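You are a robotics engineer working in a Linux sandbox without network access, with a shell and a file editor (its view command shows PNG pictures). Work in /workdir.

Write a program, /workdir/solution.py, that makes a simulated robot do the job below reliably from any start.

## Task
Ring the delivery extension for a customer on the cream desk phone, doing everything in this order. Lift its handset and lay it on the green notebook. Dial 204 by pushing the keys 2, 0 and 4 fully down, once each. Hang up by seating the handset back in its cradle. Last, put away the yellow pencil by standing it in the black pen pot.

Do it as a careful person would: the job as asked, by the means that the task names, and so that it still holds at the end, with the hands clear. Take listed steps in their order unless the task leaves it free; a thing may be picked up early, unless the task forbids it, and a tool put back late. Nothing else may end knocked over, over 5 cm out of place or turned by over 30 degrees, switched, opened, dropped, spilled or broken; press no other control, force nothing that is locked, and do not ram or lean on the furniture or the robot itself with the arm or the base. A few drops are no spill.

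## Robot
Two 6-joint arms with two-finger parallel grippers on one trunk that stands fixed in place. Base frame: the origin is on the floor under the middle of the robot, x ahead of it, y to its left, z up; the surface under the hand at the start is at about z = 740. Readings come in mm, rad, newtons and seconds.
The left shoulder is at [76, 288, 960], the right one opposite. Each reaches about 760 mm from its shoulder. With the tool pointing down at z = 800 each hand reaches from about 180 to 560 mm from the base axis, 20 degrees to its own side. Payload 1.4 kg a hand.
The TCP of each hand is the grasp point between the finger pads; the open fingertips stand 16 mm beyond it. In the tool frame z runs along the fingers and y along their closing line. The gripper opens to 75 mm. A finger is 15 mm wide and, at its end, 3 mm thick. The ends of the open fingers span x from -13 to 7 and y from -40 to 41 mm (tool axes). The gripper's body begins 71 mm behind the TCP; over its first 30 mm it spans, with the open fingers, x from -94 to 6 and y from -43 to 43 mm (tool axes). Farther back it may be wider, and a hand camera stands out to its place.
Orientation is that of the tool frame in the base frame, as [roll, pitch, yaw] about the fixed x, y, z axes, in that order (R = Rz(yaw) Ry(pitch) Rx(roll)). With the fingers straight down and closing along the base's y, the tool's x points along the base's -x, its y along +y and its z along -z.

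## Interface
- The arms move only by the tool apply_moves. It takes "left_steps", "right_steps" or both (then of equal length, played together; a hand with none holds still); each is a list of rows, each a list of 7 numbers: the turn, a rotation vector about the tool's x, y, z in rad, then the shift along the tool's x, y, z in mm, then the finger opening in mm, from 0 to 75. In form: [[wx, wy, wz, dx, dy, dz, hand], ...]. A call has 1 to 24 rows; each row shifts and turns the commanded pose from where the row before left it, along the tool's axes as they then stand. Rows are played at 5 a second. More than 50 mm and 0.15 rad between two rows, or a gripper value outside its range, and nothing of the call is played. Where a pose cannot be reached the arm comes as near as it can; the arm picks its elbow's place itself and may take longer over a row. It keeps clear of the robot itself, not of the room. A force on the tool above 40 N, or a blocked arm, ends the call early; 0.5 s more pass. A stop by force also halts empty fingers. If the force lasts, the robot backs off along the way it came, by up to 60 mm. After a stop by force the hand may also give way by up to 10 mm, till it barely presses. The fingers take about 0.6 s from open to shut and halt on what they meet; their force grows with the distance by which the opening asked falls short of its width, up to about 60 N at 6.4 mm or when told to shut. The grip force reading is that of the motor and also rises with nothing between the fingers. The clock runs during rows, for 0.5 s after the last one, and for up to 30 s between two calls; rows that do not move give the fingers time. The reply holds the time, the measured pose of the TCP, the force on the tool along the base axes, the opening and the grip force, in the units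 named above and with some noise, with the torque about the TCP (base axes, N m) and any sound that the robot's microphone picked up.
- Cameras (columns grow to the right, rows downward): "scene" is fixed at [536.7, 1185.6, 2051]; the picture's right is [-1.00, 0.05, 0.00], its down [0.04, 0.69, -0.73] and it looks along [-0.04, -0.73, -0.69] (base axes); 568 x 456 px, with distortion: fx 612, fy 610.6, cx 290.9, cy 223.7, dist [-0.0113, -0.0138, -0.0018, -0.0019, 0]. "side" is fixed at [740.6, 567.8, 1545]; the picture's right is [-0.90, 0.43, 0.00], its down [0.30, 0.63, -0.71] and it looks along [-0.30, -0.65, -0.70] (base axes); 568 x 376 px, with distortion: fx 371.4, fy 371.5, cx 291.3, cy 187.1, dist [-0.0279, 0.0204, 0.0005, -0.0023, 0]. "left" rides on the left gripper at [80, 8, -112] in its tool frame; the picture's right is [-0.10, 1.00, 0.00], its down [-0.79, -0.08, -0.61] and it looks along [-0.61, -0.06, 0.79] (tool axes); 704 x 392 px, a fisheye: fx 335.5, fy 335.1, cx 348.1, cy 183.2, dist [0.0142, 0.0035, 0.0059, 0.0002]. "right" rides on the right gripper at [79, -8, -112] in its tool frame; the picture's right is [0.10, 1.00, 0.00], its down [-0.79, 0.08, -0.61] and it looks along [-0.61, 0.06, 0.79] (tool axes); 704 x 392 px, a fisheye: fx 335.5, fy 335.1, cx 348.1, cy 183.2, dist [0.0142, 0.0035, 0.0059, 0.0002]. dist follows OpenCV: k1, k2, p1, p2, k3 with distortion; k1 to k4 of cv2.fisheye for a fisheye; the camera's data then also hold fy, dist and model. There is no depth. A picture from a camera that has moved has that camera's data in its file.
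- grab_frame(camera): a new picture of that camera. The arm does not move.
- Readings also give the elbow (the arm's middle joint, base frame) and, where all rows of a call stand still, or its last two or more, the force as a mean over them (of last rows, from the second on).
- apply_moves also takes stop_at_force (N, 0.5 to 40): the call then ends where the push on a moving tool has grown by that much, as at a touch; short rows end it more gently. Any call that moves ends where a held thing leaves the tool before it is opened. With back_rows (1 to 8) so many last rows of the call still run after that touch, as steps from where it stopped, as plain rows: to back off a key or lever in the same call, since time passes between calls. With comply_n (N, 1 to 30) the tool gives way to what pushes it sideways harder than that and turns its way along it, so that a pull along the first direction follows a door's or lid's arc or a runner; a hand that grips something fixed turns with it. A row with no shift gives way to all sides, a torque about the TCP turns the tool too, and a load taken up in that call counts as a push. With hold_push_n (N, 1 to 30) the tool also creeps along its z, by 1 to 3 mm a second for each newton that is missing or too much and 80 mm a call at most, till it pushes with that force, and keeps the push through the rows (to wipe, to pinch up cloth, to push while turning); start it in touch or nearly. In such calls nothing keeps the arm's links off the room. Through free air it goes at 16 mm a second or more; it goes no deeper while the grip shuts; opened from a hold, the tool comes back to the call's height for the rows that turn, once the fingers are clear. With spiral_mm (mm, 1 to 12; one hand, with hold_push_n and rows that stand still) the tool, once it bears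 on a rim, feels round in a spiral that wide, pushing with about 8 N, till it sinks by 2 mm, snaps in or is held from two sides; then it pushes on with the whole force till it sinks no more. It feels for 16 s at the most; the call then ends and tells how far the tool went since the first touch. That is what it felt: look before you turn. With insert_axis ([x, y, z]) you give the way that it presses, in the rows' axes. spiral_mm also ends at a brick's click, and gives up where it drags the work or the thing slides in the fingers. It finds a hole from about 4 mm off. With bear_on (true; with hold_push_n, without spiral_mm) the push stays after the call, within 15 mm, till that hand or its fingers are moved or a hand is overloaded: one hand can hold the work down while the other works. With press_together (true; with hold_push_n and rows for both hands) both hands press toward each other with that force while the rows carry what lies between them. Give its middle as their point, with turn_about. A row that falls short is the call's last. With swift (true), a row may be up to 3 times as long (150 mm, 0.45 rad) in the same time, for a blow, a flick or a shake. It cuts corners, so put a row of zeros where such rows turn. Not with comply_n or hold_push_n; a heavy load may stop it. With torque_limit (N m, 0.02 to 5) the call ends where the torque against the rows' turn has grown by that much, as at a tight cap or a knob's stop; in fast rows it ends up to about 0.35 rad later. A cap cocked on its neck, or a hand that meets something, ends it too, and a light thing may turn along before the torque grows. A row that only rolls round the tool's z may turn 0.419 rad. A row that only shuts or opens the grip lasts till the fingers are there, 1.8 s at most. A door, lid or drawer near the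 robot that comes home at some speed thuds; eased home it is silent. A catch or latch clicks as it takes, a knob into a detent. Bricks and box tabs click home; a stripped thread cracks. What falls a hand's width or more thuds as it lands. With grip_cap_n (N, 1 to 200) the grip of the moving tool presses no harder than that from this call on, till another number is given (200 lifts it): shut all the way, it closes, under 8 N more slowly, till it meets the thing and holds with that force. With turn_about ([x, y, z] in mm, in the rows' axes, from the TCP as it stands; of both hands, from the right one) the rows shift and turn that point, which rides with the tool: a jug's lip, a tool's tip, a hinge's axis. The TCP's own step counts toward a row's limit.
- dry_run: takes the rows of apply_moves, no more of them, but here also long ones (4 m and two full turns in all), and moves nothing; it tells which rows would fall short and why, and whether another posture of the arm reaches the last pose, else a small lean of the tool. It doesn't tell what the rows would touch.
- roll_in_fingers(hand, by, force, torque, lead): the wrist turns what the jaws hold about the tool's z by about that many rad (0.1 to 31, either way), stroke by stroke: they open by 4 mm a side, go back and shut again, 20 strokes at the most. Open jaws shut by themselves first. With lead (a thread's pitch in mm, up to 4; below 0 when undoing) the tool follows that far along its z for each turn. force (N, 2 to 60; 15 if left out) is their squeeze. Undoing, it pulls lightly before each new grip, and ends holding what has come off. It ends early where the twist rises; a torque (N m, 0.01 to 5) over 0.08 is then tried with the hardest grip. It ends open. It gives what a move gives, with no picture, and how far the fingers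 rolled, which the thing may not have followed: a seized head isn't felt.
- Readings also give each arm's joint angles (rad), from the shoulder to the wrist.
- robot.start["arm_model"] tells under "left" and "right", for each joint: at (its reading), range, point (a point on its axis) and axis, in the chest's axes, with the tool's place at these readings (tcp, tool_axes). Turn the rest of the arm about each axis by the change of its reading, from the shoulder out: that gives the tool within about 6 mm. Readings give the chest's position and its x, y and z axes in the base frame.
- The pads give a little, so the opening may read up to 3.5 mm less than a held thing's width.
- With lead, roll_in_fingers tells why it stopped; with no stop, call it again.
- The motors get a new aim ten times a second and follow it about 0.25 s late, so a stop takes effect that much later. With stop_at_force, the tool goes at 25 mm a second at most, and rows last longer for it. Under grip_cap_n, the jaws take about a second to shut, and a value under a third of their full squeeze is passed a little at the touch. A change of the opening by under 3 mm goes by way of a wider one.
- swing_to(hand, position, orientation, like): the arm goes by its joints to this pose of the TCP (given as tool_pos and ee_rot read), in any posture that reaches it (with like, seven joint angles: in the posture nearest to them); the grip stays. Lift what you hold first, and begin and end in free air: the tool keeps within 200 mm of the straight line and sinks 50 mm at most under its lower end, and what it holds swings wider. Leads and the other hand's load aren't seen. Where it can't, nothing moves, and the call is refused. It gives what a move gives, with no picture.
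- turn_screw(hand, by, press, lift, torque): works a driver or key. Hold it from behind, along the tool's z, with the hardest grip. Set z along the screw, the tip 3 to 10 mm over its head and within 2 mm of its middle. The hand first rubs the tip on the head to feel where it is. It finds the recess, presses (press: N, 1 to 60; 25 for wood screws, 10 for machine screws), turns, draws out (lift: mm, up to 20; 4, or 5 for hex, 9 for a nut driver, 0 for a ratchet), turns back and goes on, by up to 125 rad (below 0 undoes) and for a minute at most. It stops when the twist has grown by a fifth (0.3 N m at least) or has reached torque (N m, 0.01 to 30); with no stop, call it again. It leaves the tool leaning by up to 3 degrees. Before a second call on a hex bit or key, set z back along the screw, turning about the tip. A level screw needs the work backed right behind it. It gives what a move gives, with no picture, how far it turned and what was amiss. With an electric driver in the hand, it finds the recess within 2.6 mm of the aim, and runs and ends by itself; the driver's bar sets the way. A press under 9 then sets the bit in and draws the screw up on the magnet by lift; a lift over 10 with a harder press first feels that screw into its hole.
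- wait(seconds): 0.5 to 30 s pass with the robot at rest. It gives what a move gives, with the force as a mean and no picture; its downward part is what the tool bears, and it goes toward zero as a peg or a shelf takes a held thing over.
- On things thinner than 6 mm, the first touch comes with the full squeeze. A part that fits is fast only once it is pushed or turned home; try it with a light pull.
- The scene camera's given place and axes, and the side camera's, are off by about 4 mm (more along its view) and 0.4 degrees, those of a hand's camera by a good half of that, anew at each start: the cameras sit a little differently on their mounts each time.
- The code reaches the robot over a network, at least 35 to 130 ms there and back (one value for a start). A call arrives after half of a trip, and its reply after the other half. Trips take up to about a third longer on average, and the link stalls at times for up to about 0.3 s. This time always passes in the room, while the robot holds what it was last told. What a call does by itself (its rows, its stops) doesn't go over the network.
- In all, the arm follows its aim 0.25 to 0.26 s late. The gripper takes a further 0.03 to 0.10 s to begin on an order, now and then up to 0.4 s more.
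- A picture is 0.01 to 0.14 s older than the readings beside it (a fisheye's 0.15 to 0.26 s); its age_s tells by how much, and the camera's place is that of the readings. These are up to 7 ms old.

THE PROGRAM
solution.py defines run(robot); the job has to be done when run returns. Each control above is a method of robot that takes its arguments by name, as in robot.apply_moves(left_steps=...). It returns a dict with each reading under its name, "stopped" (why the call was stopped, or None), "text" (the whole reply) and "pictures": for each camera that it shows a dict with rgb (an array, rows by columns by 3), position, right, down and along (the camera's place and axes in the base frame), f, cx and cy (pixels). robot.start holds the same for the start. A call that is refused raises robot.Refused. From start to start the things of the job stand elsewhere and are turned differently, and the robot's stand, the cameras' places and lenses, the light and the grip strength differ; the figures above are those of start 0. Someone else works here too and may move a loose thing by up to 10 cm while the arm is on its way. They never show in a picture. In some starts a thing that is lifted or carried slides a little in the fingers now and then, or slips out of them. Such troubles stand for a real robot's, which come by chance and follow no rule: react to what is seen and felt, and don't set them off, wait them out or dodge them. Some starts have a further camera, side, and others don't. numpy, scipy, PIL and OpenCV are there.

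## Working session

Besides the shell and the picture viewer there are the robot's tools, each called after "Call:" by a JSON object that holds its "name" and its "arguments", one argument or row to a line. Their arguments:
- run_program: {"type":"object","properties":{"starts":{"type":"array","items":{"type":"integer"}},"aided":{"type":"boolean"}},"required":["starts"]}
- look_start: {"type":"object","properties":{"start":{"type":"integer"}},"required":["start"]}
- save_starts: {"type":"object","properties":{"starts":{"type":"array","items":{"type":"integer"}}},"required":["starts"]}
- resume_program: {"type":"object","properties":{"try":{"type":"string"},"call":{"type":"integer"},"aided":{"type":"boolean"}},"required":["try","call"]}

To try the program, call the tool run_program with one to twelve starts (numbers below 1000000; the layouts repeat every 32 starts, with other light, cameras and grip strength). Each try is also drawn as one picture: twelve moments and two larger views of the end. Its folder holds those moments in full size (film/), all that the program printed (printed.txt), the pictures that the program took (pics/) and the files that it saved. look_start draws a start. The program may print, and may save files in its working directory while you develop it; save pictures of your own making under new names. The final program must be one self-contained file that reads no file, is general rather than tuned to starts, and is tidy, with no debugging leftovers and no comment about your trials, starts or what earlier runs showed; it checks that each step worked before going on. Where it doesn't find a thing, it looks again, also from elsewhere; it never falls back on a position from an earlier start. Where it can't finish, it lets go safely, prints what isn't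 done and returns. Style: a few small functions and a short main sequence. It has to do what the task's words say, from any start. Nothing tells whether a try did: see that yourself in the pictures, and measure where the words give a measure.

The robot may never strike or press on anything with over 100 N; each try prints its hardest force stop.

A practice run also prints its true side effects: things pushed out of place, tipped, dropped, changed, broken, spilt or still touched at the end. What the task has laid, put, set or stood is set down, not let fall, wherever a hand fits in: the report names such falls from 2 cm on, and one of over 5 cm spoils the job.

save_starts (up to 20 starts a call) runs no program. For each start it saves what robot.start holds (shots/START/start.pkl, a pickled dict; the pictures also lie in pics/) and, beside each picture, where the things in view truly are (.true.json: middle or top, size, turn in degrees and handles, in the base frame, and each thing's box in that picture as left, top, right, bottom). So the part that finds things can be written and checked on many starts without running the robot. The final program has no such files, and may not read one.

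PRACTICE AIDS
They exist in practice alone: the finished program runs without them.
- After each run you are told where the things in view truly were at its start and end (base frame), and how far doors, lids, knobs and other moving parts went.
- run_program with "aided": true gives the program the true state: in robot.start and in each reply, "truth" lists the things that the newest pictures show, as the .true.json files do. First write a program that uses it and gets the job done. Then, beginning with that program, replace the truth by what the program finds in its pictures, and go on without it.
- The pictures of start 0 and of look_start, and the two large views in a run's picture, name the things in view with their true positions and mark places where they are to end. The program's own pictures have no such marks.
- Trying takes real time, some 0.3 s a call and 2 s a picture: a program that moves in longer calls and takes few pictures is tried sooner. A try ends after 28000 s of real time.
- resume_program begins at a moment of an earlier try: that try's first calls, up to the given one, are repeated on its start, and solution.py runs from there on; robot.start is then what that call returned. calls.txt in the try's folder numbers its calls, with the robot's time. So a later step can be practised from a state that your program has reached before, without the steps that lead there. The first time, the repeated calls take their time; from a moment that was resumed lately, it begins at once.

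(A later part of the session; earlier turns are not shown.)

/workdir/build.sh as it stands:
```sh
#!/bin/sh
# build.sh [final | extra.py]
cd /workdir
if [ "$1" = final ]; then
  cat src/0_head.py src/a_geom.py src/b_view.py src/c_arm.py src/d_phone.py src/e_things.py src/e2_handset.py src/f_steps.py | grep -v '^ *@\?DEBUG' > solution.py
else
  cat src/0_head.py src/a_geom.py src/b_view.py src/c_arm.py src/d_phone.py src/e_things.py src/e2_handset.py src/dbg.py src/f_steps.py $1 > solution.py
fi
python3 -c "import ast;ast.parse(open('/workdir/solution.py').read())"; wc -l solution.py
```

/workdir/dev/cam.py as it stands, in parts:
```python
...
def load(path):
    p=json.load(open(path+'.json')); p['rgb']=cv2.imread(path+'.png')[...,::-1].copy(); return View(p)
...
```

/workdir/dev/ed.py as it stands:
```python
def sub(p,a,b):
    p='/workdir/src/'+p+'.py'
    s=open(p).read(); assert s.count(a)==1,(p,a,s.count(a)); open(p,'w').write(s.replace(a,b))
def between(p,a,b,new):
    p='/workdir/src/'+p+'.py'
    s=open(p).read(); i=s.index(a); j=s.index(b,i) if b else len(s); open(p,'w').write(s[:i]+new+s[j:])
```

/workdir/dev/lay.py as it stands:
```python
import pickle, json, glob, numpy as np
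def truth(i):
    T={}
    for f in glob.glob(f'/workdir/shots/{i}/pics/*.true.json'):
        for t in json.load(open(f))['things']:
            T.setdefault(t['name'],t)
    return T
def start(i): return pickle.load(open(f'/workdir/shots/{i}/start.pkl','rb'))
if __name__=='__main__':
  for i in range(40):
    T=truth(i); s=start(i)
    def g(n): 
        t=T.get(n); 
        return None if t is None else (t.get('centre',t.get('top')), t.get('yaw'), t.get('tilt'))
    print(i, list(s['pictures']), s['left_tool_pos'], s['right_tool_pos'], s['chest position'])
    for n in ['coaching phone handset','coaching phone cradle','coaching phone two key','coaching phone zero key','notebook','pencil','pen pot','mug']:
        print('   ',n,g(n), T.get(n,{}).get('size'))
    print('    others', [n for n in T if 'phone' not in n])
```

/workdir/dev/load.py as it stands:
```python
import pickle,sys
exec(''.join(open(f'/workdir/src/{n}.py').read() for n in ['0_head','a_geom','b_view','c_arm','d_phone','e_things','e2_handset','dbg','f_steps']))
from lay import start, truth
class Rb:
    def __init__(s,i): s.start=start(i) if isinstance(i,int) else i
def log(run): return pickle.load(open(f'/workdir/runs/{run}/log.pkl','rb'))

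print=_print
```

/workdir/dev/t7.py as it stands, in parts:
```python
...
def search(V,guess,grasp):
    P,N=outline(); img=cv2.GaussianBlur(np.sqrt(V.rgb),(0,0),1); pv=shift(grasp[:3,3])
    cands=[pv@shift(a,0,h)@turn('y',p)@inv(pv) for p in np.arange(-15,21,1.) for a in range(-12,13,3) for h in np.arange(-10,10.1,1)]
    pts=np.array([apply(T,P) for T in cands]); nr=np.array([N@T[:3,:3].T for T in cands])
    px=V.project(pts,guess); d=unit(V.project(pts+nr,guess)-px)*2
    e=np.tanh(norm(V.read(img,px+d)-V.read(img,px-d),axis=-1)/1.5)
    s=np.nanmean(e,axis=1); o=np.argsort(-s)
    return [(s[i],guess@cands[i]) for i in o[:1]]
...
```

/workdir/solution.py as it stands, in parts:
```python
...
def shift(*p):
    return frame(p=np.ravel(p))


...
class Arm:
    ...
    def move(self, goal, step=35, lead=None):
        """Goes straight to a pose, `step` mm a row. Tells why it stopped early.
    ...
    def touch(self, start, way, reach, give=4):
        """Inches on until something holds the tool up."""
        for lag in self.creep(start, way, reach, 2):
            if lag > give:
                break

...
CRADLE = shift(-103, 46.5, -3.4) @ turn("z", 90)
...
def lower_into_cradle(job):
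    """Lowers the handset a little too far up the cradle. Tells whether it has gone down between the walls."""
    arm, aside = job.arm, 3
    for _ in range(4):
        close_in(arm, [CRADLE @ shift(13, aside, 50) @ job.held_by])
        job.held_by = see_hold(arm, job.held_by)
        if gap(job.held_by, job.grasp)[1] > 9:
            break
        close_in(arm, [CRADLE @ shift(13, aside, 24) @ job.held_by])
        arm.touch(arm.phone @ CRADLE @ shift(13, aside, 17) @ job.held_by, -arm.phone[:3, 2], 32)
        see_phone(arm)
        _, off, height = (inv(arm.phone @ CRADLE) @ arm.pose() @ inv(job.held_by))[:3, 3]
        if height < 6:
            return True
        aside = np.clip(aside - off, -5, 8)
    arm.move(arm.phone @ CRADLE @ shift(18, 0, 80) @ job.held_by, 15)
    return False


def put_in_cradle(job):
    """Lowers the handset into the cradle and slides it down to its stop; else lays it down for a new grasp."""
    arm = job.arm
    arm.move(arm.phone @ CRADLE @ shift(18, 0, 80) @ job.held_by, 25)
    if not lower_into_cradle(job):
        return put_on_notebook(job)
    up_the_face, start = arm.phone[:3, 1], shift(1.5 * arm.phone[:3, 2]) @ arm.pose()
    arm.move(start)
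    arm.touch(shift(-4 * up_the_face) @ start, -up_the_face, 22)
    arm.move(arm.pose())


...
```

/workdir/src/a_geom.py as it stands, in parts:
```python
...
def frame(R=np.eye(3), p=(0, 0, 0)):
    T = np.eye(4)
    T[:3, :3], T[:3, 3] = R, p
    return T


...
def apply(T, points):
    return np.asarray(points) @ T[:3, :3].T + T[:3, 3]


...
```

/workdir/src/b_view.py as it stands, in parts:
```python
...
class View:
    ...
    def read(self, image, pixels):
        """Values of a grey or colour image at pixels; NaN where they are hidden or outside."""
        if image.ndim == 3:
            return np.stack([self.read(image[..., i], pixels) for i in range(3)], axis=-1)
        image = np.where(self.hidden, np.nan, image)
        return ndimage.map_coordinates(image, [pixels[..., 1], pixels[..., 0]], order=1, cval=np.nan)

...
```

View /workdir/dev/g.png

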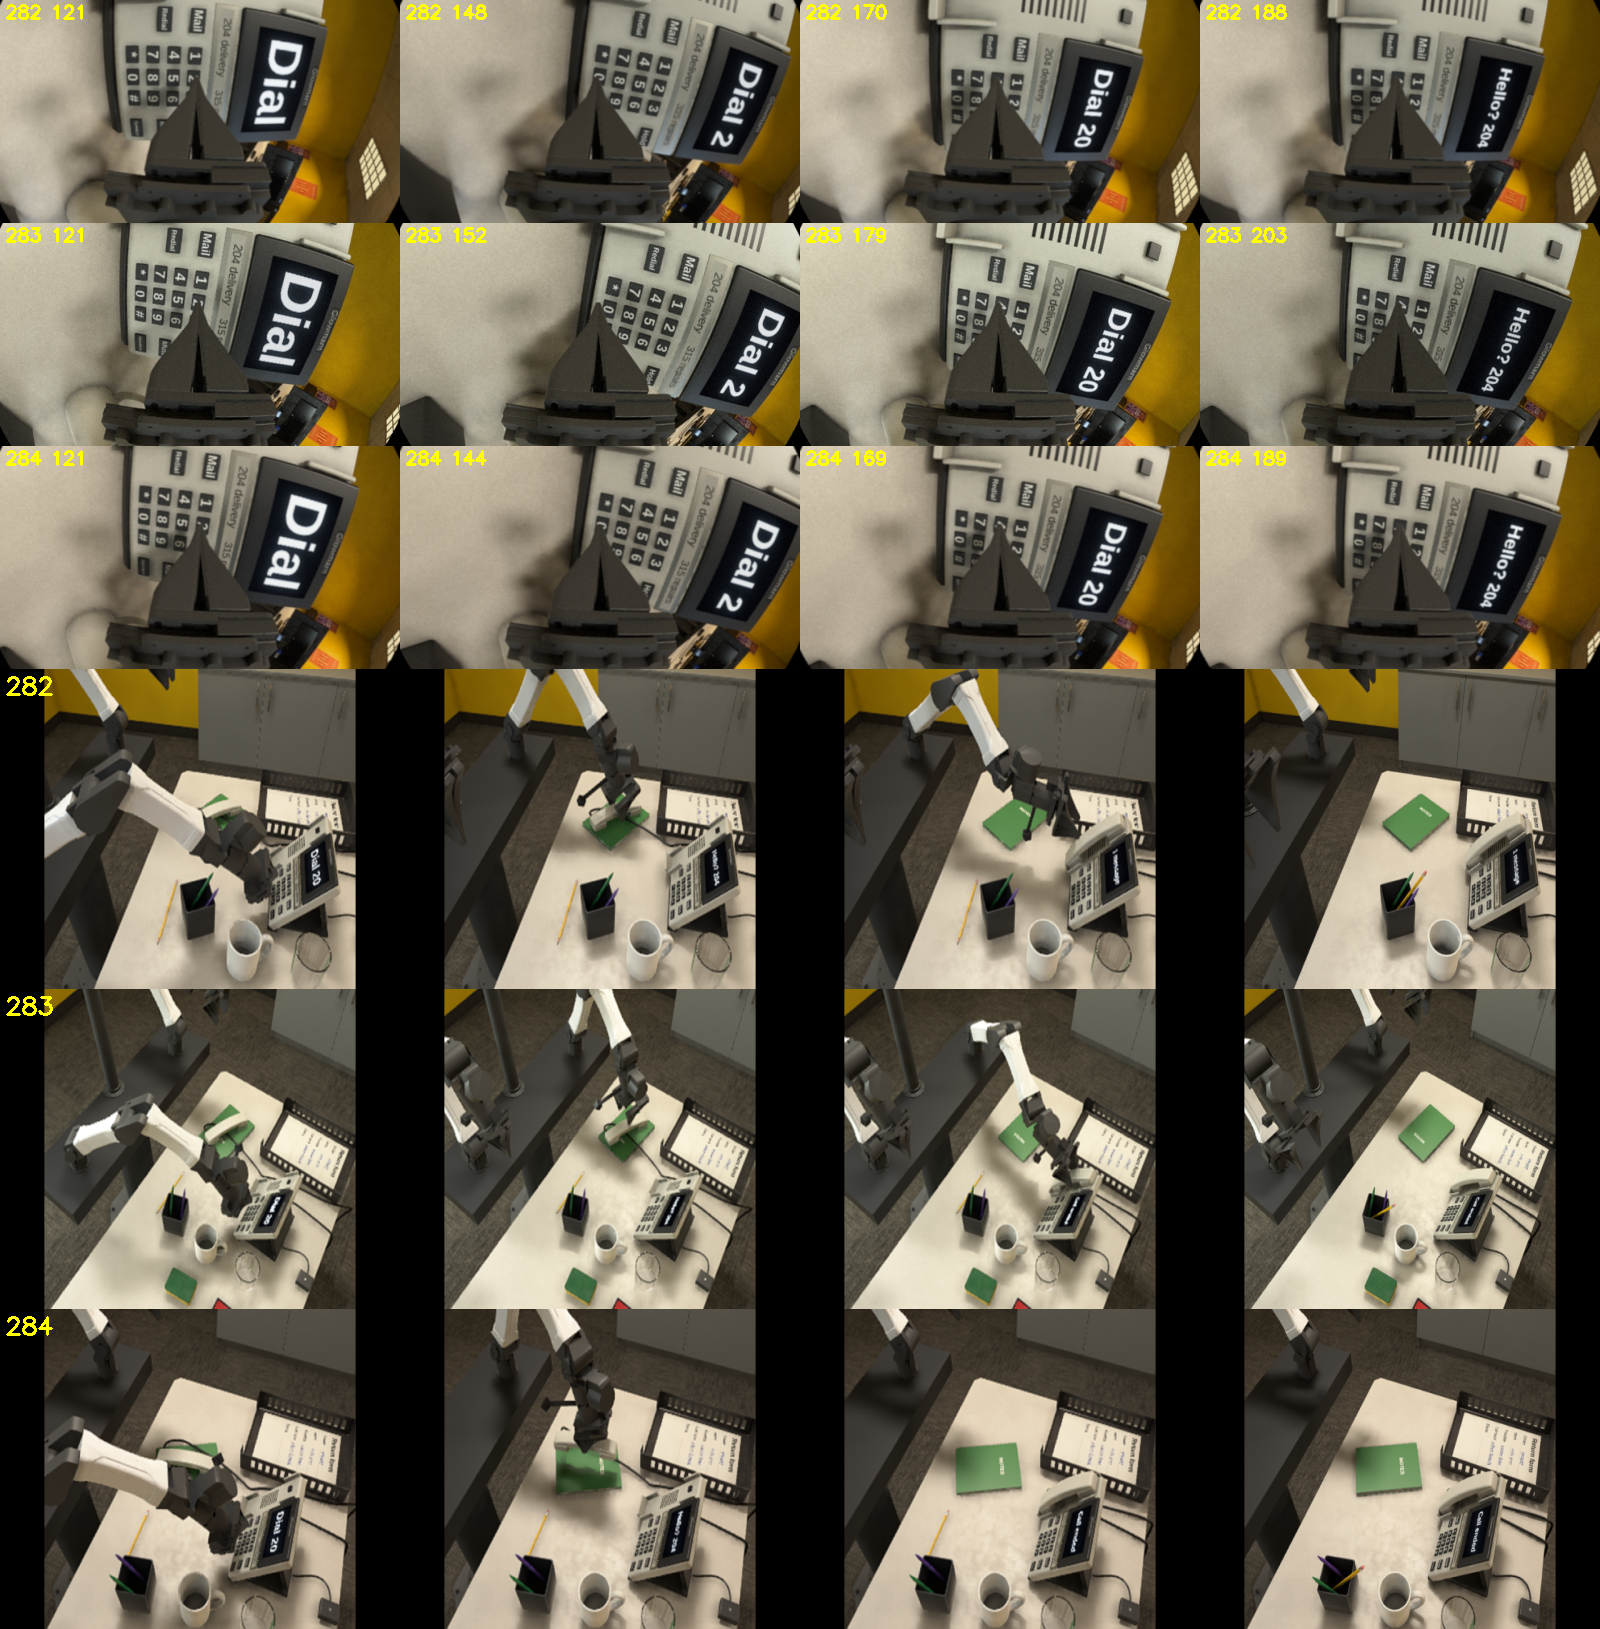

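```bash
cd /workdir; for r in $(ls -d runs/022_* runs/024_* | head -22); do echo "${r#runs/} $(awk '/===== hang_up/{f=1} /===== stow/{f=0} f' $r/debug.txt | grep 'heard\|touch\|slide\|let go\|display' | sed "s/ *! [0-9.]* None//; s/\['heard: //; s/'\]//; s/let go at.*/letgo/; s/^[-0-9. ]*\[\([0-9]*\)\]/\1/; s/yaw.*//" | tr -s ' ' | tr '\n' '|' | cut -c1-200)"; done; grep -n -A12 'def digits_shown' src/d_phone.py; grep -n 'CRADLE =' src/*.py
```

```text
022_start224 204 click|209 touch [17.4 1.6 0.5] |219 slide [3. 0.6 3.4]|221 letgo|230 display 0.26|
022_start225 212 click|217 touch [19.8 -0.3 0.1] |229 slide [2. 0.3 2.8]|231 letgo|238 display -0.01|
022_start226 213 click|219 touch [22.3 0.4 1.2] |226 slide [12.8 0.1 3.8]|228 letgo|238 display -0.1|
022_start227 208 click|211 touch [15.7 2.1 1.2] |216 slide [10.8 1.1 3.5]|218 letgo|224 display 0.04|
022_start228 214 click|220 touch [16.1 2.1 1.3] |231 slide [-1.7 1.1 3.8]|233 letgo|240 display 0.2|
022_start229 205 click|210 touch [23.4 0.6 -0.4] |222 slide [2.2 0.6 1.1]|224 letgo|230 display 0.05|
022_start230 216 click|222 touch [17.8 -0.8 0. ] |233 slide [ 0.1 -1.2 2.1]|235 letgo|244 display 0.22|
022_start231 215 click|220 touch [17.6 -0. 0.3] |232 slide [-0.4 1.2 3.2]|234 letgo|241 display 0.19|
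022_start232 208 click|213 touch [13.3 1.1 -0.5] |220 slide [3.5 1.9 2. ]|222 letgo|228 display 0.25|
022_start233 218 click|224 touch [19.5 0.2 -1.6] |236 slide [-0.9 0.9 0.6]|238 letgo|248 display 0.2|
022_start234 208 click|212 touch [18.2 1.6 1.2] |224 slide [-1.3 2. 3.3]|226 letgo|233 display 0.08|
022_start235 206 click|211 touch [21.8 -2.2 1.3] |223 slide [ 0.4 -0.7 2.9]|225 letgo|233 display 0.07|
024_start236 227 click|233 touch [19.4 -0.1 1.6] |244 slide [1.6 0.7 3.2]|246 letgo|253 display 0.24|
024_start237 226 click|231 touch [14.3 -3.6 0.3] |241 slide [-0.3 -4.2 2.3]|243 letgo|252 display 0.07|
024_start238 222 click|228 touch [26.6 -4. -0.3] |231 slide [28.2 -5. 2.2]|233 click|233 letgo|241 display 0.02|290 touch [ 2. -1.4 2.8]|292 letgo|331 click|336 touch [18.7 0.6 2.1] |347 slide [2.5 0.6 5. ]|349 le
024_start239 209 click|215 touch [15.1 1.7 0.8] |223 slide [3.7 0.7 3.7]|225 letgo|235 display 0.13|
024_start240 213 click|218 touch [18.3 -2.8 0.8] |230 slide [-1.2 -2. 2.6]|232 letgo|239 display -0.06|
024_start241 213 click|216 touch [16.3 0.1 4.5] |219 click|225 slide [ 3.3 -0.7 7.7]|227 letgo|236 display -0.13|
024_start242 546 click|552 touch [26.1 -0.7 5.1] |564 slide [4.9 0.8 6.4]|566 letgo|572 display 0.22|
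024_start243 208 click|215 touch [18.7 -0.4 0.8] |225 slide [ 3.5 -0.1 3.7]|227 letgo|236 display -0.06|
024_start244 204 click|209 touch [21.1 -1.2 -1.5] |221 slide [ 0.8 -1.9 0.7]|223 letgo|229 display 0.12|
024_start245 215 click|219 touch [21.7 -0.4 0.6] |231 slide [-0.7 0.8 1.7]|233 letgo|240 display 0.21|
133:def digits_shown(display):
134-    """How many digits the phone has taken; 4 if it shows a longer notice than the answer to a call.
135-
136-    The display scales its line to fit, so the letters' height tells how long the line is."""
137-    rows = np.nanmean(display**2, axis=1)
138-    weights = np.nan_to_num((rows - np.nanmin(rows)) / (np.nanmax(rows) - np.nanmin(rows)) - 0.1).clip(0)
139-    height = np.sqrt(12 * np.cov(np.arange(len(rows)), aweights=weights, ddof=0))
140-    DEBUG("text height", height)
141-    return np.sum(height < np.array([31, 23.5, 17.5, 12.1]))
142-
143-
144-def likeness(a, b):
145-    """How alike the lettering is in two readings of the display, from -1 to 1."""
src/e2_handset.py:4:CRADLE = shift(-103, 46.5, -3.4) @ turn("z", 90)
```

```bash
cd /workdir; python3 - <<'E'
import glob,cv2,numpy as np
R=sorted(glob.glob('runs/022_*')+glob.glob('runs/024_*'))[:22]; T=[]
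for r in R:
    t=open(r+'/debug.txt').read().split('===== hang_up')[-1].split('===== stow')[0]
    import re
    n=int(re.findall(r'\[(\d+)\] seated\?',t)[-1])
    f=[x for x in glob.glob(r+'/pics/*_[lr]*.png')]
    import pickle
    L=pickle.load(open(r+'/log.pkl','rb')); v=[v for v in L['views'] if v['n']<=n][-1]
    im=cv2.resize(v['picture']['rgb'][:,:,::-1],(264,147),interpolation=cv2.INTER_AREA)
    T.append(cv2.putText(im.copy(),r[-3:],(3,14),0,0.5,(0,255,255),2))
T+=[np.zeros_like(T[0])]*(-len(T)%6)
cv2.imwrite('dev/g.png',np.vstack([np.hstack(T[i:i+6]) for i in range(0,len(T),6)]))
E
```

```text
(no output)
```

View /workdir/dev/g.png

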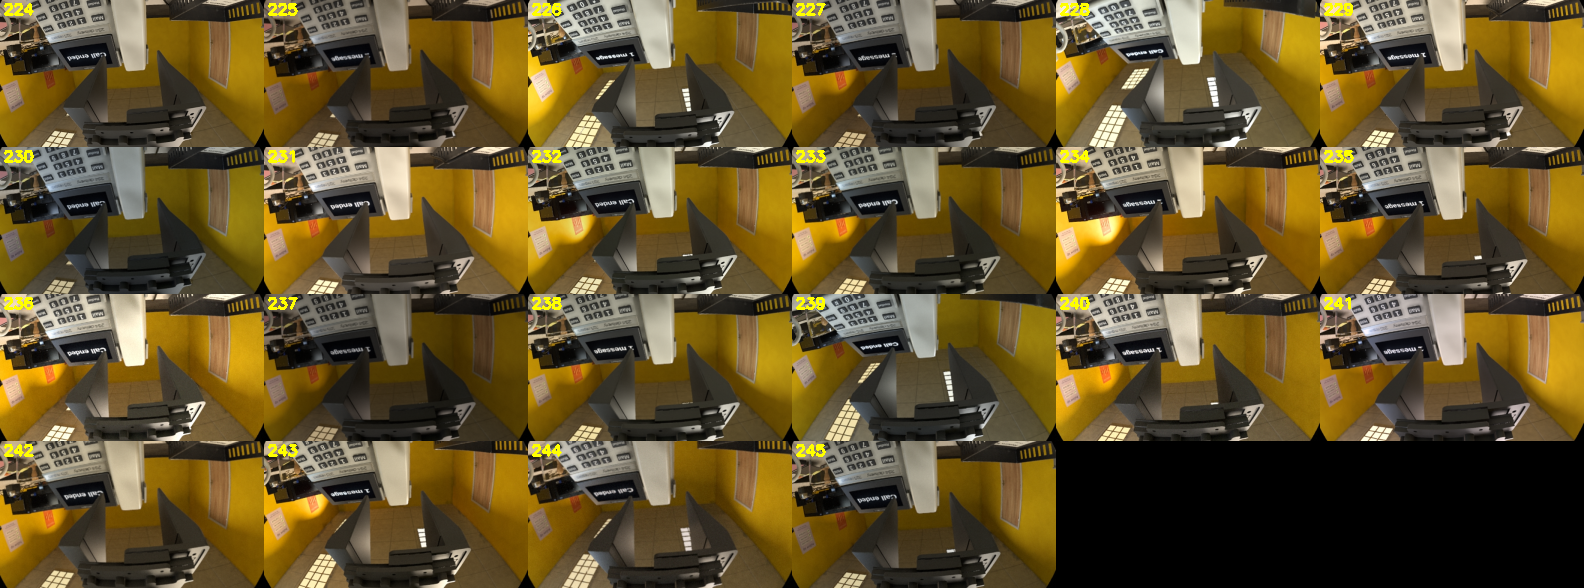

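```bash
cd /workdir/dev; cat > hk.py <<'E'
exec(open('load.py').read())
import re,glob
B=['225','226','227','229','234','235','237','238','240','241','243']
for r in sorted(sum([glob.glob(f'/workdir/runs/{p}') for p in sys.argv[1:]],[])):
    t=open(r+'/debug.txt').read().split('===== hang_up')[-1].split('===== stow')[0]
    n=int(re.findall(r'\[(\d+)\] touch',t)[0]); m=int(re.findall(r'\[(\d+)\] slide',t)[0])
    L=pickle.load(open(r+'/log.pkl','rb')); v=[v for v in L['views'] if v['n']<=n][-1]; P,side=v['phone'],v['side']
    def pose(i):
        o=L['log'][i-1][2]; return frame(Rotation.from_euler('xyz',o[side+'_ee_rot']).as_matrix(),o[side+'_tool_pos'])
    T0=pose(n-2); hook=apply(inv(v['tool'])@P,[-103,119.5,0])
    def h(i): return (inv(P)@v['tool']@inv(T0)@pose(i)@[*hook,1])[2]
    f=lambda a,b:' '.join(f"{h(i):.1f}"+'*'*('click' in L['log'][i-1][2]['text']) for i in range(a,b))
    print(r[-3:],'B' if r[-3:] in B else '-',f(n-7,n-2),'|',f(n+1,m+3))
E
python3 hk.py '022_*' '024_*'
```

```text
224 - 6.1 3.6 2.0* 1.7 0.6 | 1.7 3.9 2.2 2.6 1.0 1.1 1.7 1.4 2.2 2.6 2.3 1.8
225 B 5.8 3.4 1.2* 0.6 0.3 | 1.4 1.1 1.5 1.5 1.6 0.9 1.6 1.6 1.1 1.2 1.7 2.7 2.4 4.1
226 B 3.6 1.9* 0.7 0.7 0.2 | 1.8 1.7 1.9 1.9 2.0 2.3 2.8 2.3 3.6
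227 B 6.3 4.8 2.8 2.1 1.2* | 0.8 1.3 1.9 2.0 2.6 2.2 1.7
228 - 3.7 2.1* 0.9 0.9 0.5 | 1.5 1.1 1.4 1.6 1.9 1.4 1.9 2.4 2.0 2.2 3.5 2.5 3.8
229 B 5.3 3.3 1.2* 1.2 0.8 | 1.5 1.2 1.9 1.6 1.6 1.8 2.3 1.7 1.6 1.8 1.7 1.8 1.4 4.0
230 - 3.7 1.9* 1.0 0.6 0.3 | 1.8 1.8 2.2 2.0 2.3 2.1 2.6 2.5 2.6 2.6 2.8 2.2 3.6
231 - 4.8 2.6 0.9* 0.5 0.3 | 1.8 1.4 0.7 0.6 0.6 0.4 1.7 1.0 1.7 1.3 1.9 2.8 2.3 5.1
232 - 5.6 3.3 1.3* 0.9 0.9 | 0.9 1.8 2.0 1.6 2.4 2.3 2.8 2.6 3.8
233 - 4.2 2.6* 1.7 1.3 0.6 | 1.1 1.7 1.8 2.1 2.1 2.4 3.1 2.7 2.6 3.0 3.1 3.9 3.7 5.4
234 B 5.2 3.6 2.1 0.6* 0.4 | 1.8 1.1 1.2 1.3 1.3 1.7 1.4 1.4 1.3 1.3 1.2 2.4 1.7 3.5
235 B 5.5 3.8 1.5* 1.0 0.6 | 0.9 1.5 1.3 1.6 1.5 1.3 1.8 1.9 1.6 1.9 2.0 2.6 2.0 3.1
236 - 4.9 2.9* 2.2 0.9 0.6 | 1.1 1.6 1.6 1.8 2.2 1.7 2.0 1.7 2.3 2.2 2.2 1.7 3.7
237 B 3.1 2.6 0.8* 0.2 0.1 | 1.6 2.4 1.3 1.5 1.4 1.3 1.2 0.9 1.3 1.2 1.0 3.3
238 B 3.0 1.6* 1.1 0.4 0.1 | 0.7 2.8 3.2 2.5 3.4*
239 - 2.0 0.3* 0.4 -0.4 -0.4 | 0.6 1.0 1.0 1.5 1.5 1.3 1.9 2.7 2.8 5.5
240 B 6.3 4.6 2.4* 0.6 0.1 | 1.6 1.8 1.9 1.8 2.3 1.9 1.7 2.1 2.3 2.1 2.5 2.9 2.5 3.2
241 B 6.0 3.1 2.5 1.8 0.4* | 3.7 5.0 3.5* 2.5 2.5 3.0 3.2 3.1 3.3 3.1 6.9
242 - 3.8 2.1* 1.0 0.8 0.2 | 0.8 0.9 1.1 1.4 1.2 1.5 1.2 1.5 1.2 1.4 1.6 1.9 1.5 1.9
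243 B 3.8* 2.5 1.9 1.6 0.8 | 2.5 2.7 3.4 3.1 3.5 3.1 3.0 3.9 3.8 4.0 3.6 6.2
244 - 5.1 2.3 1.0* 0.4 0.2 | 1.5 1.7 1.3 1.3 1.4 1.3 1.6 1.9 1.5 1.3 1.3 1.5 0.7 2.2
245 - 5.4 3.1 1.9 0.3* -0.4 | 0.9 0.9 0.7 0.4 0.2 0.1 0.4 -0.3 -0.0 0.0 0.1 -0.2 -1.6 -1.2
```

```bash
cd /workdir; python3 - <<'E'
import glob,re,numpy as np
H=[]
for f in sorted(glob.glob('runs/*/debug.txt')):
    for l in open(f):
        m=re.search(r'touch \[(.*?)\] yaw',l)
        if m: H.append((f.split('/')[1],[float(x) for x in m.group(1).split()]))
A=np.array([h for _,h in H]); print(len(A)); print(np.sort(A[:,2]).round(1).tolist()); print([(r,h) for r,h in H if h[2]>4])
print(np.percentile(A[:,0],[0,10,50,90,100]),np.percentile(A[:,1],[0,10,50,90,100]))
E
sed -n 1,16p src/e2_handset.py; grep -n -A14 'def see_hold' src/e2_handset.py; python3 - <<'E'
import cv2,numpy as np
a=cv2.imread('/workdir/runs/056_start282/pics/170_right.png')[0:150,330:560]; b=cv2.imread('/workdir/runs/056_start284/film/'+sorted(__import__('os').listdir('/workdir/runs/056_start284/film'))[8]); h,w=b.shape[:2]
b=b[int(h*.42):int(h*.9),int(w*.52):int(w*.85)]
cv2.imwrite('/workdir/dev/g.png',np.hstack([cv2.resize(a,(690,450),interpolation=cv2.INTER_CUBIC),cv2.resize(b,(int(450*b.shape[1]/b.shape[0]),450),interpolation=cv2.INTER_CUBIC)]))
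E
```

```text
74
[-3.5, -1.7, -1.6, -1.5, -0.8, -0.5, -0.4, -0.4, -0.4, -0.3, -0.2, 0.0, 0.0, 0.1, 0.1, 0.1, 0.2, 0.3, 0.3, 0.3, 0.5, 0.5, 0.6, 0.6, 0.8, 0.8, 0.8, 0.8, 0.8, 0.9, 0.9, 1.0, 1.0, 1.2, 1.2, 1.2, 1.2, 1.2, 1.3, 1.3, 1.4, 1.4, 1.6, 1.6, 1.6, 1.6, 1.7, 1.8, 1.9, 2.1, 2.2, 2.3, 2.4, 2.5, 2.6, 2.7, 3.3, 3.4, 3.4, 3.5, 4.5, 5.0, 5.1, 6.3, 7.3, 8.0, 8.4, 8.6, 9.2, 11.9, 12.6, 17.0, 19.0, 22.0]
[('017_start120', [11.7, 0.7, 5.0]), ('018_start132', [22.4, -1.4, 17.0]), ('018_start132', [16.8, 1.3, 19.0]), ('018_start132', [18.1, -0.1, 22.0]), ('018_start136', [14.9, 1.4, 7.3]), ('018_start136', [17.0, -1.6, 8.0]), ('018_start136', [13.3, 1.0, 9.2]), ('018_start151', [23.1, -0.3, 8.4]), ('018_start183', [20.3, -0.8, 8.6]), ('019_start132', [12.1, 1.4, 12.6]), ('024_start241', [16.3, 0.1, 4.5]), ('024_start242', [26.1, -0.7, 5.1]), ('036_start7', [23.9, -2.2, 6.3]), ('036_start7', [15.2, 5.1, 11.9])]
[ 8.9  14.02 18.7  23.4  26.6 ] [-4.   -2.2  -0.1   2.07  5.1 ]
# ---------------------------------------------------------------- seeing the handset
# Its frame sits under its middle, level with what it rests on, with x toward the earpiece.

CRADLE = shift(-103, 46.5, -3.4) @ turn("z", 90)
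HANDSET_BOX = np.array([*product(range(-102, 103, 34), (-25, 25), (0, 39))])


def arch(x):
    """The height of the handset's back."""
    return 38.5 - 13.6 * (x / 98) ** 2


def handset_outline(eye):
    """Each point is on the upper or the lower edge, whichever the eye sees farther out."""
    pairs, normals = [], []
    for side in (1, -1):
39:def see_hold(arm, grasp):
40-    """The grasp as it is now: the handset may have tipped or sunk between the fingers."""
41-    arm.load = []
42-    view, tool, pivot = arm.look(), arm.pose(), shift(grasp[:3, 3])
43-    rim = np.array([(x, side * 21.8, arch(x), 0, side, 0) for side in (1, -1) for x in range(-70, 93, 2)]
44-                   + [(97.3, y, 28, 1, 0, 1) for y in range(-16, 17, 2)])
45-    holds = [pivot @ turn("y", tip) @ shift(0, 0, sunk) @ inv(pivot) @ grasp
46-             for tip, sunk in product(range(-20, 16), range(-10, 13))]
47-    pixels, beyond = (view.project([apply(inv(hold), points) for hold in holds], tool)
48-                      for points in (rim[:, :3], rim[:, :3] + rim[:, 3:]))
49-    image, across = cv2.GaussianBlur(np.sqrt(view.rgb), (0, 0), 1), 2 * unit(beyond - pixels)
50-    edges = np.tanh(norm(view.read(image, pixels + across) - view.read(image, pixels - across), axis=-1) / 1.5)
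51-    contrast = np.nan_to_num(edges, nan=0.6).mean(axis=1) - [gap(hold, grasp)[1] / 300 for hold in holds]
52-    hold = holds[contrast.argmax()] if contrast.max() > 0.65 else grasp
53-    DEBUG("hold", contrast.max(), "tip", np.degrees(rotvec((grasp @ inv(hold))[:3, :3])[1]), "sunk", (hold - grasp)[2, 3])
```

View /workdir/dev/g.png

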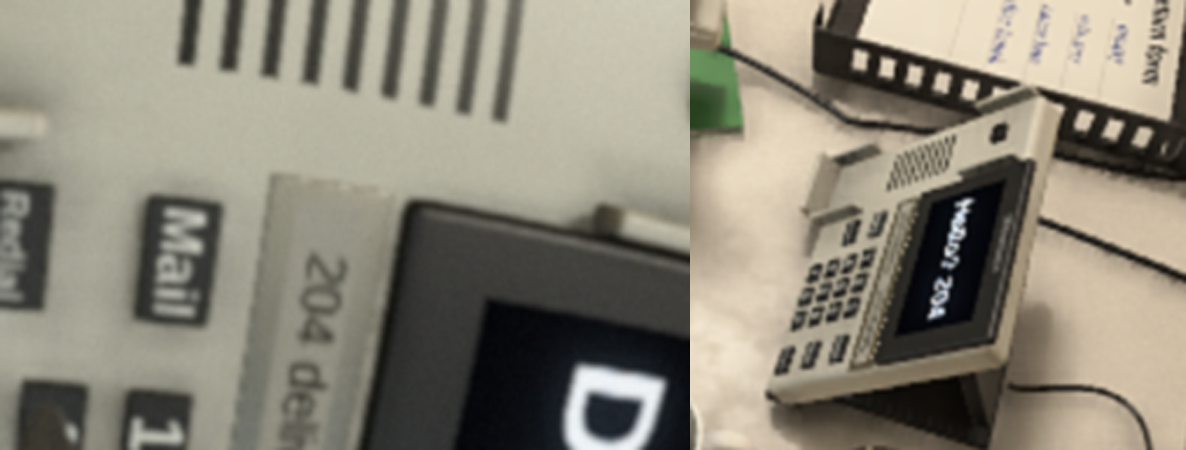

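```bash
cd /workdir; python3 - <<'E'
import glob,re,numpy as np
out=[]
for f in sorted(glob.glob('runs/02[0-9]*/debug.txt')+glob.glob('runs/036*/debug.txt')):
    t=open(f).read()
    if '===== hang_up' not in t: continue
    t=t.split('===== hang_up')[-1].split('===== stow')[0]; L=t.split('\n')
    i=next((k for k,l in enumerate(L) if 'heard: click' in l and re.match(r'-?\d',l)),None)
    if i is None: continue
    a=[float(x) for x in L[i].split('[')[0].split()]; b=[float(x) for x in L[i+1].split('[')[0].split()]
    out.append((17-2*(len(a)+1), round(17-2*(len(a)+1)+b[0],1) if b else None, a[3:5]))
print(sorted(o[0] for o in out)); print(sorted(o[1] for o in out if o[1] is not None)); print(np.round(np.percentile([x for o in out for x in o[2]],[0,10,50,90,100]),1))
E
```

```text
[-1, -1, -1, -1, 1, 1, 1, 1, 1, 1, 1, 1, 1, 1, 1, 1, 1, 1, 1, 3, 3, 3, 3, 3, 3, 3, 3, 3, 3, 5, 5, 5, 7]
[-0.3, -0.1, 0.1, 0.2, 0.4, 0.6, 1.1, 1.1, 1.3, 1.5, 1.7, 1.7, 1.7, 1.7, 1.9, 2.0, 2.0, 2.1, 2.1, 2.1, 2.2, 2.2, 2.2, 2.2, 2.3, 2.7, 2.7, 3.1, 3.2, 3.3, 3.8, 6.7, 7.5]
[-2.4 -1.8 -0.4  1.1  1.3]
```

```bash
cd /workdir; python3 - <<'E'
import sys
sys.path.insert(0,'dev')
from ed import *
sub('f_steps','''    """Lowers the handset a little too far up the cradle. Tells whether it has gone down between the walls."""
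''','''    """Slides the handset to the cradle's lip just clear of the hook switch, and only then presses it down.

    Tells whether it has gone down between the walls."""
''')
sub('f_steps','''        arm.touch(arm.phone @ CRADLE @ shift(13, aside, 17) @ job.held_by, -arm.phone[:3, 2], 32)
''','''        _, up_the_face, outward = arm.phone[:3, :3].T
        arm.touch(arm.phone @ CRADLE @ shift(13, aside, 17) @ job.held_by, -outward, 11)
        arm.touch(shift(-4 * up_the_face) @ arm.pose(), -up_the_face, 22)
        arm.touch(shift(-3 * outward) @ arm.pose(), -outward, 20)
''')
sub('f_steps','''    """Lowers the handset into the cradle and slides it down to its stop; else lays it down for a new grasp."""
''','''    """Seats the handset in the cradle; else lays it down for a new grasp."""
''')
sub('f_steps','''    up_the_face, start = arm.phone[:3, 1], shift(1.5 * arm.phone[:3, 2]) @ arm.pose()
    arm.move(start)
    arm.touch(shift(-4 * up_the_face) @ start, -up_the_face, 22)
''','')
E
./build.sh final; diff dev/final_v8.py solution.py; cp solution.py dev/final_v10.py
```

```text
1167 solution.py
901c901,903
<     """Lowers the handset a little too far up the cradle. Tells whether it has gone down between the walls."""
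---
>     """Slides the handset to the cradle's lip just clear of the hook switch, and only then presses it down.
> 
>     Tells whether it has gone down between the walls."""
909c911,914
<         arm.touch(arm.phone @ CRADLE @ shift(13, aside, 17) @ job.held_by, -arm.phone[:3, 2], 32)
---
>         _, up_the_face, outward = arm.phone[:3, :3].T
>         arm.touch(arm.phone @ CRADLE @ shift(13, aside, 17) @ job.held_by, -outward, 11)
>         arm.touch(shift(-4 * up_the_face) @ arm.pose(), -up_the_face, 22)
>         arm.touch(shift(-3 * outward) @ arm.pose(), -outward, 20)
920c925
<     """Lowers the handset into the cradle and slides it down to its stop; else lays it down for a new grasp."""
---
>     """Seats the handset in the cradle; else lays it down for a new grasp."""
925,927d929
<     up_the_face, start = arm.phone[:3, 1], shift(1.5 * arm.phone[:3, 2]) @ arm.pose()
<     arm.move(start)
<     arm.touch(shift(-4 * up_the_face) @ start, -up_the_face, 22)
```

Call:
{"name": "run_program", "arguments": {
  "starts": [285,286,287]
}}

```text
start 285: the program ran to its end; ended at 327 s after 302 calls; force stops 0; side effects: none; picture: runs/057_start285/film.png
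truly, at the start (base frame, mm): coaching phone handset middle [731.0, 89.0, 856.0], turned -90.0 degrees; notebook middle [458.0, 202.0, 746.0], turned -137.0 degrees; coaching phone two key middle [726.0, -14.0, 823.0], slid to 0.0 (shut 0.0, open 2.0); coaching phone zero key middle [691.0, -14.0, 780.0], slid to 0.0 (shut 0.0, open 2.0); coaching phone four key middle [715.0, 7.0, 809.0], slid to 0.0 (shut 0.0, open 2.0); coaching phone cradle top [746.0, 89.0, 844.0], turned -90.0 degrees; pencil middle [400.0, -91.0, 743.0], turned 180.0 degrees; pen pot middle [516.0, -204.0, 787.0], turned -98.0 degrees; ballpoint middle [496.0, -189.0, 805.0], turned -8.0 degrees; ballpoint middle [539.0, -195.0, 805.0], turned -8.0 degrees
truly, at the end (base frame, mm): coaching phone handset middle [731.0, 92.0, 856.0], turned -90.0 degrees; notebook middle [458.0, 202.0, 746.0], turned -137.0 degrees; coaching phone two key middle [726.0, -14.0, 823.0], slid to 0.0 (shut 0.0, open 2.0); coaching phone zero key middle [691.0, -14.0, 780.0], slid to 0.0 (shut 0.0, open 2.0); coaching phone four key middle [715.0, 7.0, 809.0], slid to 0.0 (shut 0.0, open 2.0); coaching phone cradle top [746.0, 89.0, 844.0], turned -90.0 degrees; pencil middle [529.0, -227.0, 813.0], turned 69.0 degrees; pen pot middle [517.0, -204.0, 787.0], turned -98.0 degrees; ballpoint middle [497.0, -189.0, 805.0], turned -8.0 degrees; ballpoint middle [543.0, -196.0, 805.0], turned -6.0 degrees
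truly, parts that move: coaching phone two key slides from 0 (shut) to 2 (open) mm: 0 at the start, 0 to 1.5 on the way, 0 at the end; coaching phone zero key slides from 0 (shut) to 2 (open) mm: 0 at the start, 0 to 1.5 on the way, 0 at the end; coaching phone four key slides from 0 (shut) to 2 (open) mm: 0 at the start, 0 to 1.5 on the way, 0 at the end; coaching phone redial key slides from 0 (shut) to 2 (open) mm: 0 at the start, 0 to 0 on the way, 0 at the end; coaching phone star key slides from 0 (shut) to 2 (open) mm: 0 at the start, 0 to 0 on the way, 0 at the end; coaching phone seven key slides from 0 (shut) to 2 (open) mm: 0 at the start, 0 to 0 on the way, 0 at the end; coaching phone mail key slides from 0 (shut) to 2 (open) mm: 0 at the start, 0 to 0 on the way, 0 at the end; coaching phone eight key slides from 0 (shut) to 2 (open) mm: 0 at the start, 0 to 0 on the way, 0 at the end

start 286: the program ran to its end; ended at 342 s after 322 calls; force stops 0; side effects: none; picture: runs/057_start286/film.png
truly, at the start (base frame, mm): coaching phone handset middle [731.0, -11.0, 856.0], turned -90.0 degrees; notebook middle [433.0, 161.0, 746.0], turned -87.0 degrees; coaching phone two key middle [726.0, -114.0, 823.0], slid to 0.0 (shut 0.0, open 2.0); coaching phone zero key middle [691.0, -114.0, 780.0], slid to 0.0 (shut 0.0, open 2.0); coaching phone four key middle [715.0, -93.0, 809.0], slid to 0.0 (shut 0.0, open 2.0); coaching phone cradle top [746.0, -11.0, 844.0], turned -90.0 degrees; pencil middle [400.0, -191.0, 743.0], turned -180.0 degrees; pen pot middle [481.0, -269.0, 787.0], turned 84.0 degrees; ballpoint middle [458.0, -279.0, 805.0], turned 174.0 degrees; ballpoint middle [502.0, -283.0, 805.0], turned 174.0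 degrees
truly, at the end (base frame, mm): coaching phone handset middle [731.0, -14.0, 856.0], turned -90.0 degrees; notebook middle [433.0, 161.0, 746.0], turned -87.0 degrees; coaching phone two key middle [726.0, -114.0, 823.0], slid to 0.0 (shut 0.0, open 2.0); coaching phone zero key middle [691.0, -114.0, 780.0], slid to 0.0 (shut 0.0, open 2.0); coaching phone four key middle [715.0, -93.0, 809.0], slid to 0.0 (shut 0.0, open 2.0); coaching phone cradle top [746.0, -11.0, 844.0], turned -90.0 degrees; pencil middle [505.0, -272.0, 818.0], turned 84.0 degrees; pen pot middle [486.0, -270.0, 787.0], turned 85.0 degrees; ballpoint middle [464.0, -280.0, 805.0], turned 175.0 degrees; ballpoint middle [516.0, -280.0, 803.0], turned 169.0 degrees
truly, parts that move: coaching phone two key slides from 0 (shut) to 2 (open) mm: 0 at the start, 0 to 1.5 on the way, 0 at the end; coaching phone zero key slides from 0 (shut) to 2 (open) mm: 0 at the start, 0 to 1.5 on the way, 0 at the end; coaching phone four key slides from 0 (shut) to 2 (open) mm: 0 at the start, 0 to 1.5 on the way, 0 at the end; coaching phone speaker key slides from 0 (shut) to 2 (open) mm: 0 at the start, 0 to 0 on the way, 0 at the end; coaching phone hash key slides from 0 (shut) to 2 (open) mm: 0 at the start, 0 to 0 on the way, 0 at the end; coaching phone star key slides from 0 (shut) to 2 (open) mm: 0 at the start, 0 to 0 on the way, 0 at the end; coaching phone nine key slides from 0 (shut) to 2 (open) mm: 0 at the start, 0 to 0 on the way, 0 at the end; coaching phone eight key slides from 0 (shut) to 2 (open) mm: 0 at the start, 0 to 0 on the way, 0 at the end

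start 287: the program ran to its end; ended at 327 s after 304 calls; force stops 0; side effects: none; picture: runs/057_start287/film.png
truly, at the start (base frame, mm): coaching phone handset middle [681.0, 39.0, 856.0], turned -90.0 degrees; notebook middle [415.0, 222.0, 746.0], turned -136.0 degrees; coaching phone two key middle [676.0, -64.0, 823.0], slid to 0.0 (shut 0.0, open 2.0); coaching phone zero key middle [641.0, -64.0, 780.0], slid to 0.0 (shut 0.0, open 2.0); coaching phone four key middle [665.0, -43.0, 809.0], slid to 0.0 (shut 0.0, open 2.0); coaching phone cradle top [696.0, 39.0, 844.0], turned -90.0 degrees; pencil middle [350.0, -141.0, 743.0], turned 180.0 degrees; pen pot middle [432.0, -344.0, 787.0], turned 90.0 degrees; ballpoint middle [410.0, -356.0, 805.0], turned -180.0 degrees; return form middle [745.0, 300.0, 744.0], its own corners [[606.0, 408.0, 744.0], [606.0, 192.0, 745.0], [885.0, 192.0, 744.0], [885.0, 408.0, 744.0]], 100% lying open; letter tray middle [745.0, 300.0, 772.0], turned -90.0 degrees; ballpoint middle [454.0, -356.0, 805.0], turned -180.0 degrees; coaching phone redial key middle [658.0, -12.0, 801.0], slid to 0.0 (shut 0.0, open 2.0); coaching phone mail key middle [676.0, -12.0, 823.0], slid to 0.0 (shut 0.0, open 2.0); coaching phone star key middle [641.0, -43.0, 780.0], slid to 0.0 (shut 0.0, open 2.0); mug middle [590.0, -220.0, 787.0], turned 20.0 degrees
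truly, at the end (base frame, mm): coaching phone handset middle [681.0, 37.0, 856.0], turned -90.0 degrees; notebook middle [415.0, 222.0, 746.0], turned -136.0 degrees; coaching phone two key middle [677.0, -64.0, 823.0], slid to 0.0 (shut 0.0, open 2.0); coaching phone zero key middle [641.0, -64.0, 780.0], slid to 0.0 (shut 0.0, open 2.0); coaching phone four key middle [665.0, -43.0, 809.0], slid to 0.0 (shut 0.0, open 2.0); coaching phone cradle top [696.0, 39.0, 844.0], turned -90.0 degrees; pencil middle [454.0, -357.0, 818.0], turned 92.0 degrees; pen pot middle [435.0, -345.0, 787.0], turned 90.0 degrees; ballpoint middle [413.0, -358.0, 805.0], turned -179.0 degrees; ballpoint middle [467.0, -353.0, 803.0], turned 173.0 degrees; sponge middle [560.0, -360.0, 756.0]; mug middle [590.0, -220.0, 787.0], turned 20.0 degrees
truly, parts that move: coaching phone two key slides from 0 (shut) to 2 (open) mm: 0 at the start, 0 to 1.5 on the way, 0 at the end; coaching phone zero key slides from 0 (shut) to 2 (open) mm: 0 at the start, 0 to 1.5 on the way, 0 at the end; coaching phone four key slides from 0 (shut) to 2 (open) mm: 0 at the start, 0 to 1.5 on the way, 0 at the end; coaching phone redial key slides from 0 (shut) to 2 (open) mm: 0 at the start, 0 to 0 on the way, 0 at the end; coaching phone mail key slides from 0 (shut) to 2 (open) mm: 0 at the start, 0 to 0 on the way, 0 at the end; coaching phone star key slides from 0 (shut) to 2 (open) mm: 0 at the start, 0 to 0 on the way, 0 at the end; coaching phone seven key slides from 0 (shut) to 2 (open) mm: 0 at the start, 0 to 0 on the way, 0 at the end; coaching phone one key slides from 0 (shut) to 2 (open) mm: 0 at the start, 0 to 0 on the way, 0 at the end
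```

```bash
cd /workdir; cat runs/057_*/printed.txt; cat > dev/vm.py <<'E'
import sys,glob,cv2,numpy as np
rows=[]
for d in sorted(sum([glob.glob(f'/workdir/runs/{p}') for p in sys.argv[1:]],[])):
    f=sorted(glob.glob(f'{d}/pics/*_[lr]*.png'),key=lambda x:int(x.split('/')[-1].split('_')[0]))
    n=[int(x.split('/')[-1].split('_')[0]) for x in f]; side=[x.split('_')[-1] for x in f]; runs=[]
    for i in range(len(f)):
        if runs and side[i]==side[runs[-1][-1]]: runs[-1].append(i)
        else: runs.append([i])
    k=next(k for k,g in enumerate(runs) if n[g[0]]>90 and len(g)>=5); g=runs[k]
    pick=([i for i in g if i==g[-1] or n[i+1]-n[i]>12][-3:]+runs[k+1][-1:])
    t=[cv2.putText(cv2.resize(cv2.imread(f[i])[:,120:640],(272,205),interpolation=cv2.INTER_AREA),f'{d[-3:]} {n[i]}',(5,18),0,0.6,(0,255,255),2) for i in pick]
    F=sorted(glob.glob(f'{d}/film/*.png'))
    t+=[cv2.resize(cv2.imread(F[i]),(256,205),interpolation=cv2.INTER_AREA) for i in (5,11)]
    rows.append(np.hstack(t))
w=max(r.shape[1] for r in rows)
cv2.imwrite('/workdir/dev/g.png',np.vstack([np.pad(r,((0,0),(0,w-r.shape[1]),(0,0))) for r in rows]))
E
python3 dev/vm.py '057_*'
```

```text
(no output)
```

View /workdir/dev/g.png

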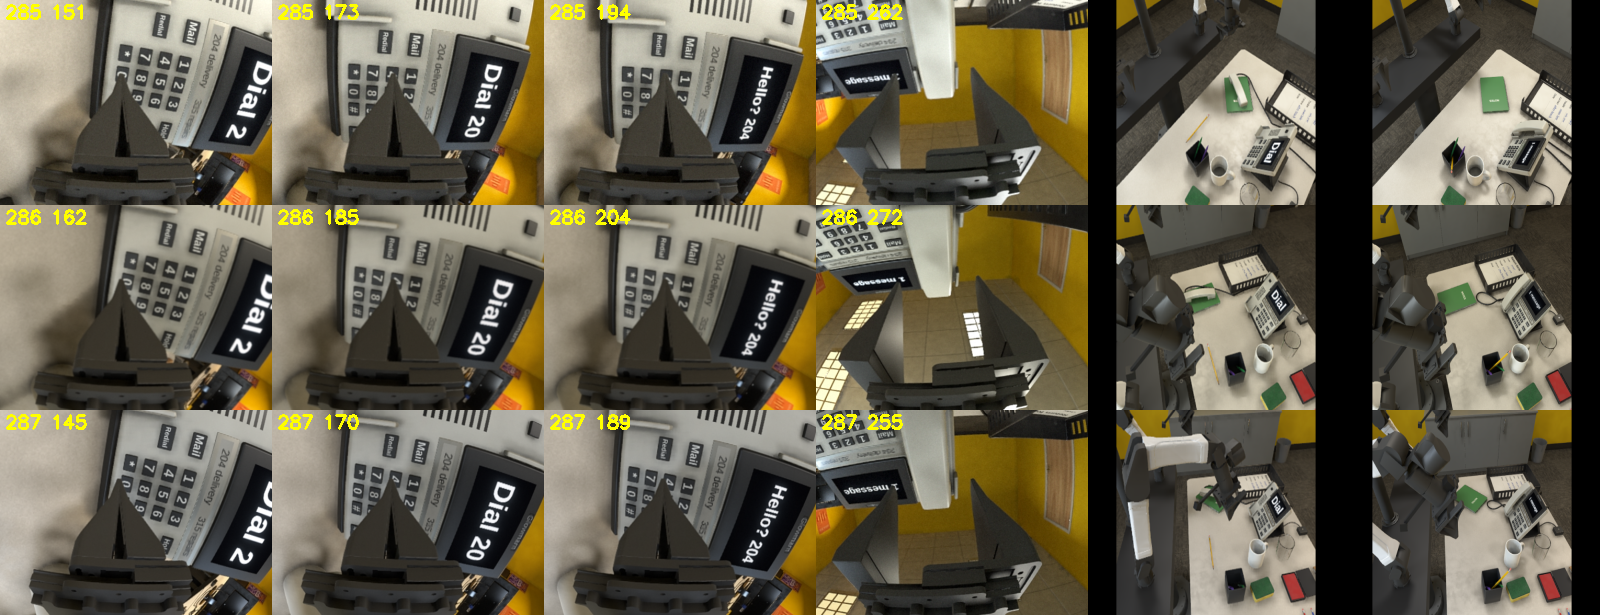

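```bash
cd /workdir; python3 - <<'E'
import sys,glob,cv2,numpy as np
rows=[]
for d in sorted(glob.glob('/workdir/runs/057_*')):
    f=sorted(glob.glob(f'{d}/pics/*_[lr]*.png'),key=lambda x:int(x.split('/')[-1].split('_')[0]))
    n=[int(x.split('/')[-1].split('_')[0]) for x in f]; side=[x.split('_')[-1] for x in f]; runs=[]
    for i in range(len(f)):
        if runs and side[i]==side[runs[-1][-1]]: runs[-1].append(i)
        else: runs.append([i])
    k=next(k for k,g in enumerate(runs) if n[g[0]]>90 and len(g)>=5)
    rows.append(np.hstack([cv2.putText(cv2.resize(cv2.imread(f[i])[:260,40:500],(322,182),interpolation=cv2.INTER_AREA),f'{d[-3:]} {n[i]}',(5,175),0,0.6,(0,255,255),2) for i in runs[k+1][-4:]]))
cv2.imwrite('/workdir/dev/g.png',np.vstack(rows))
E
```

```text
(no output)
```

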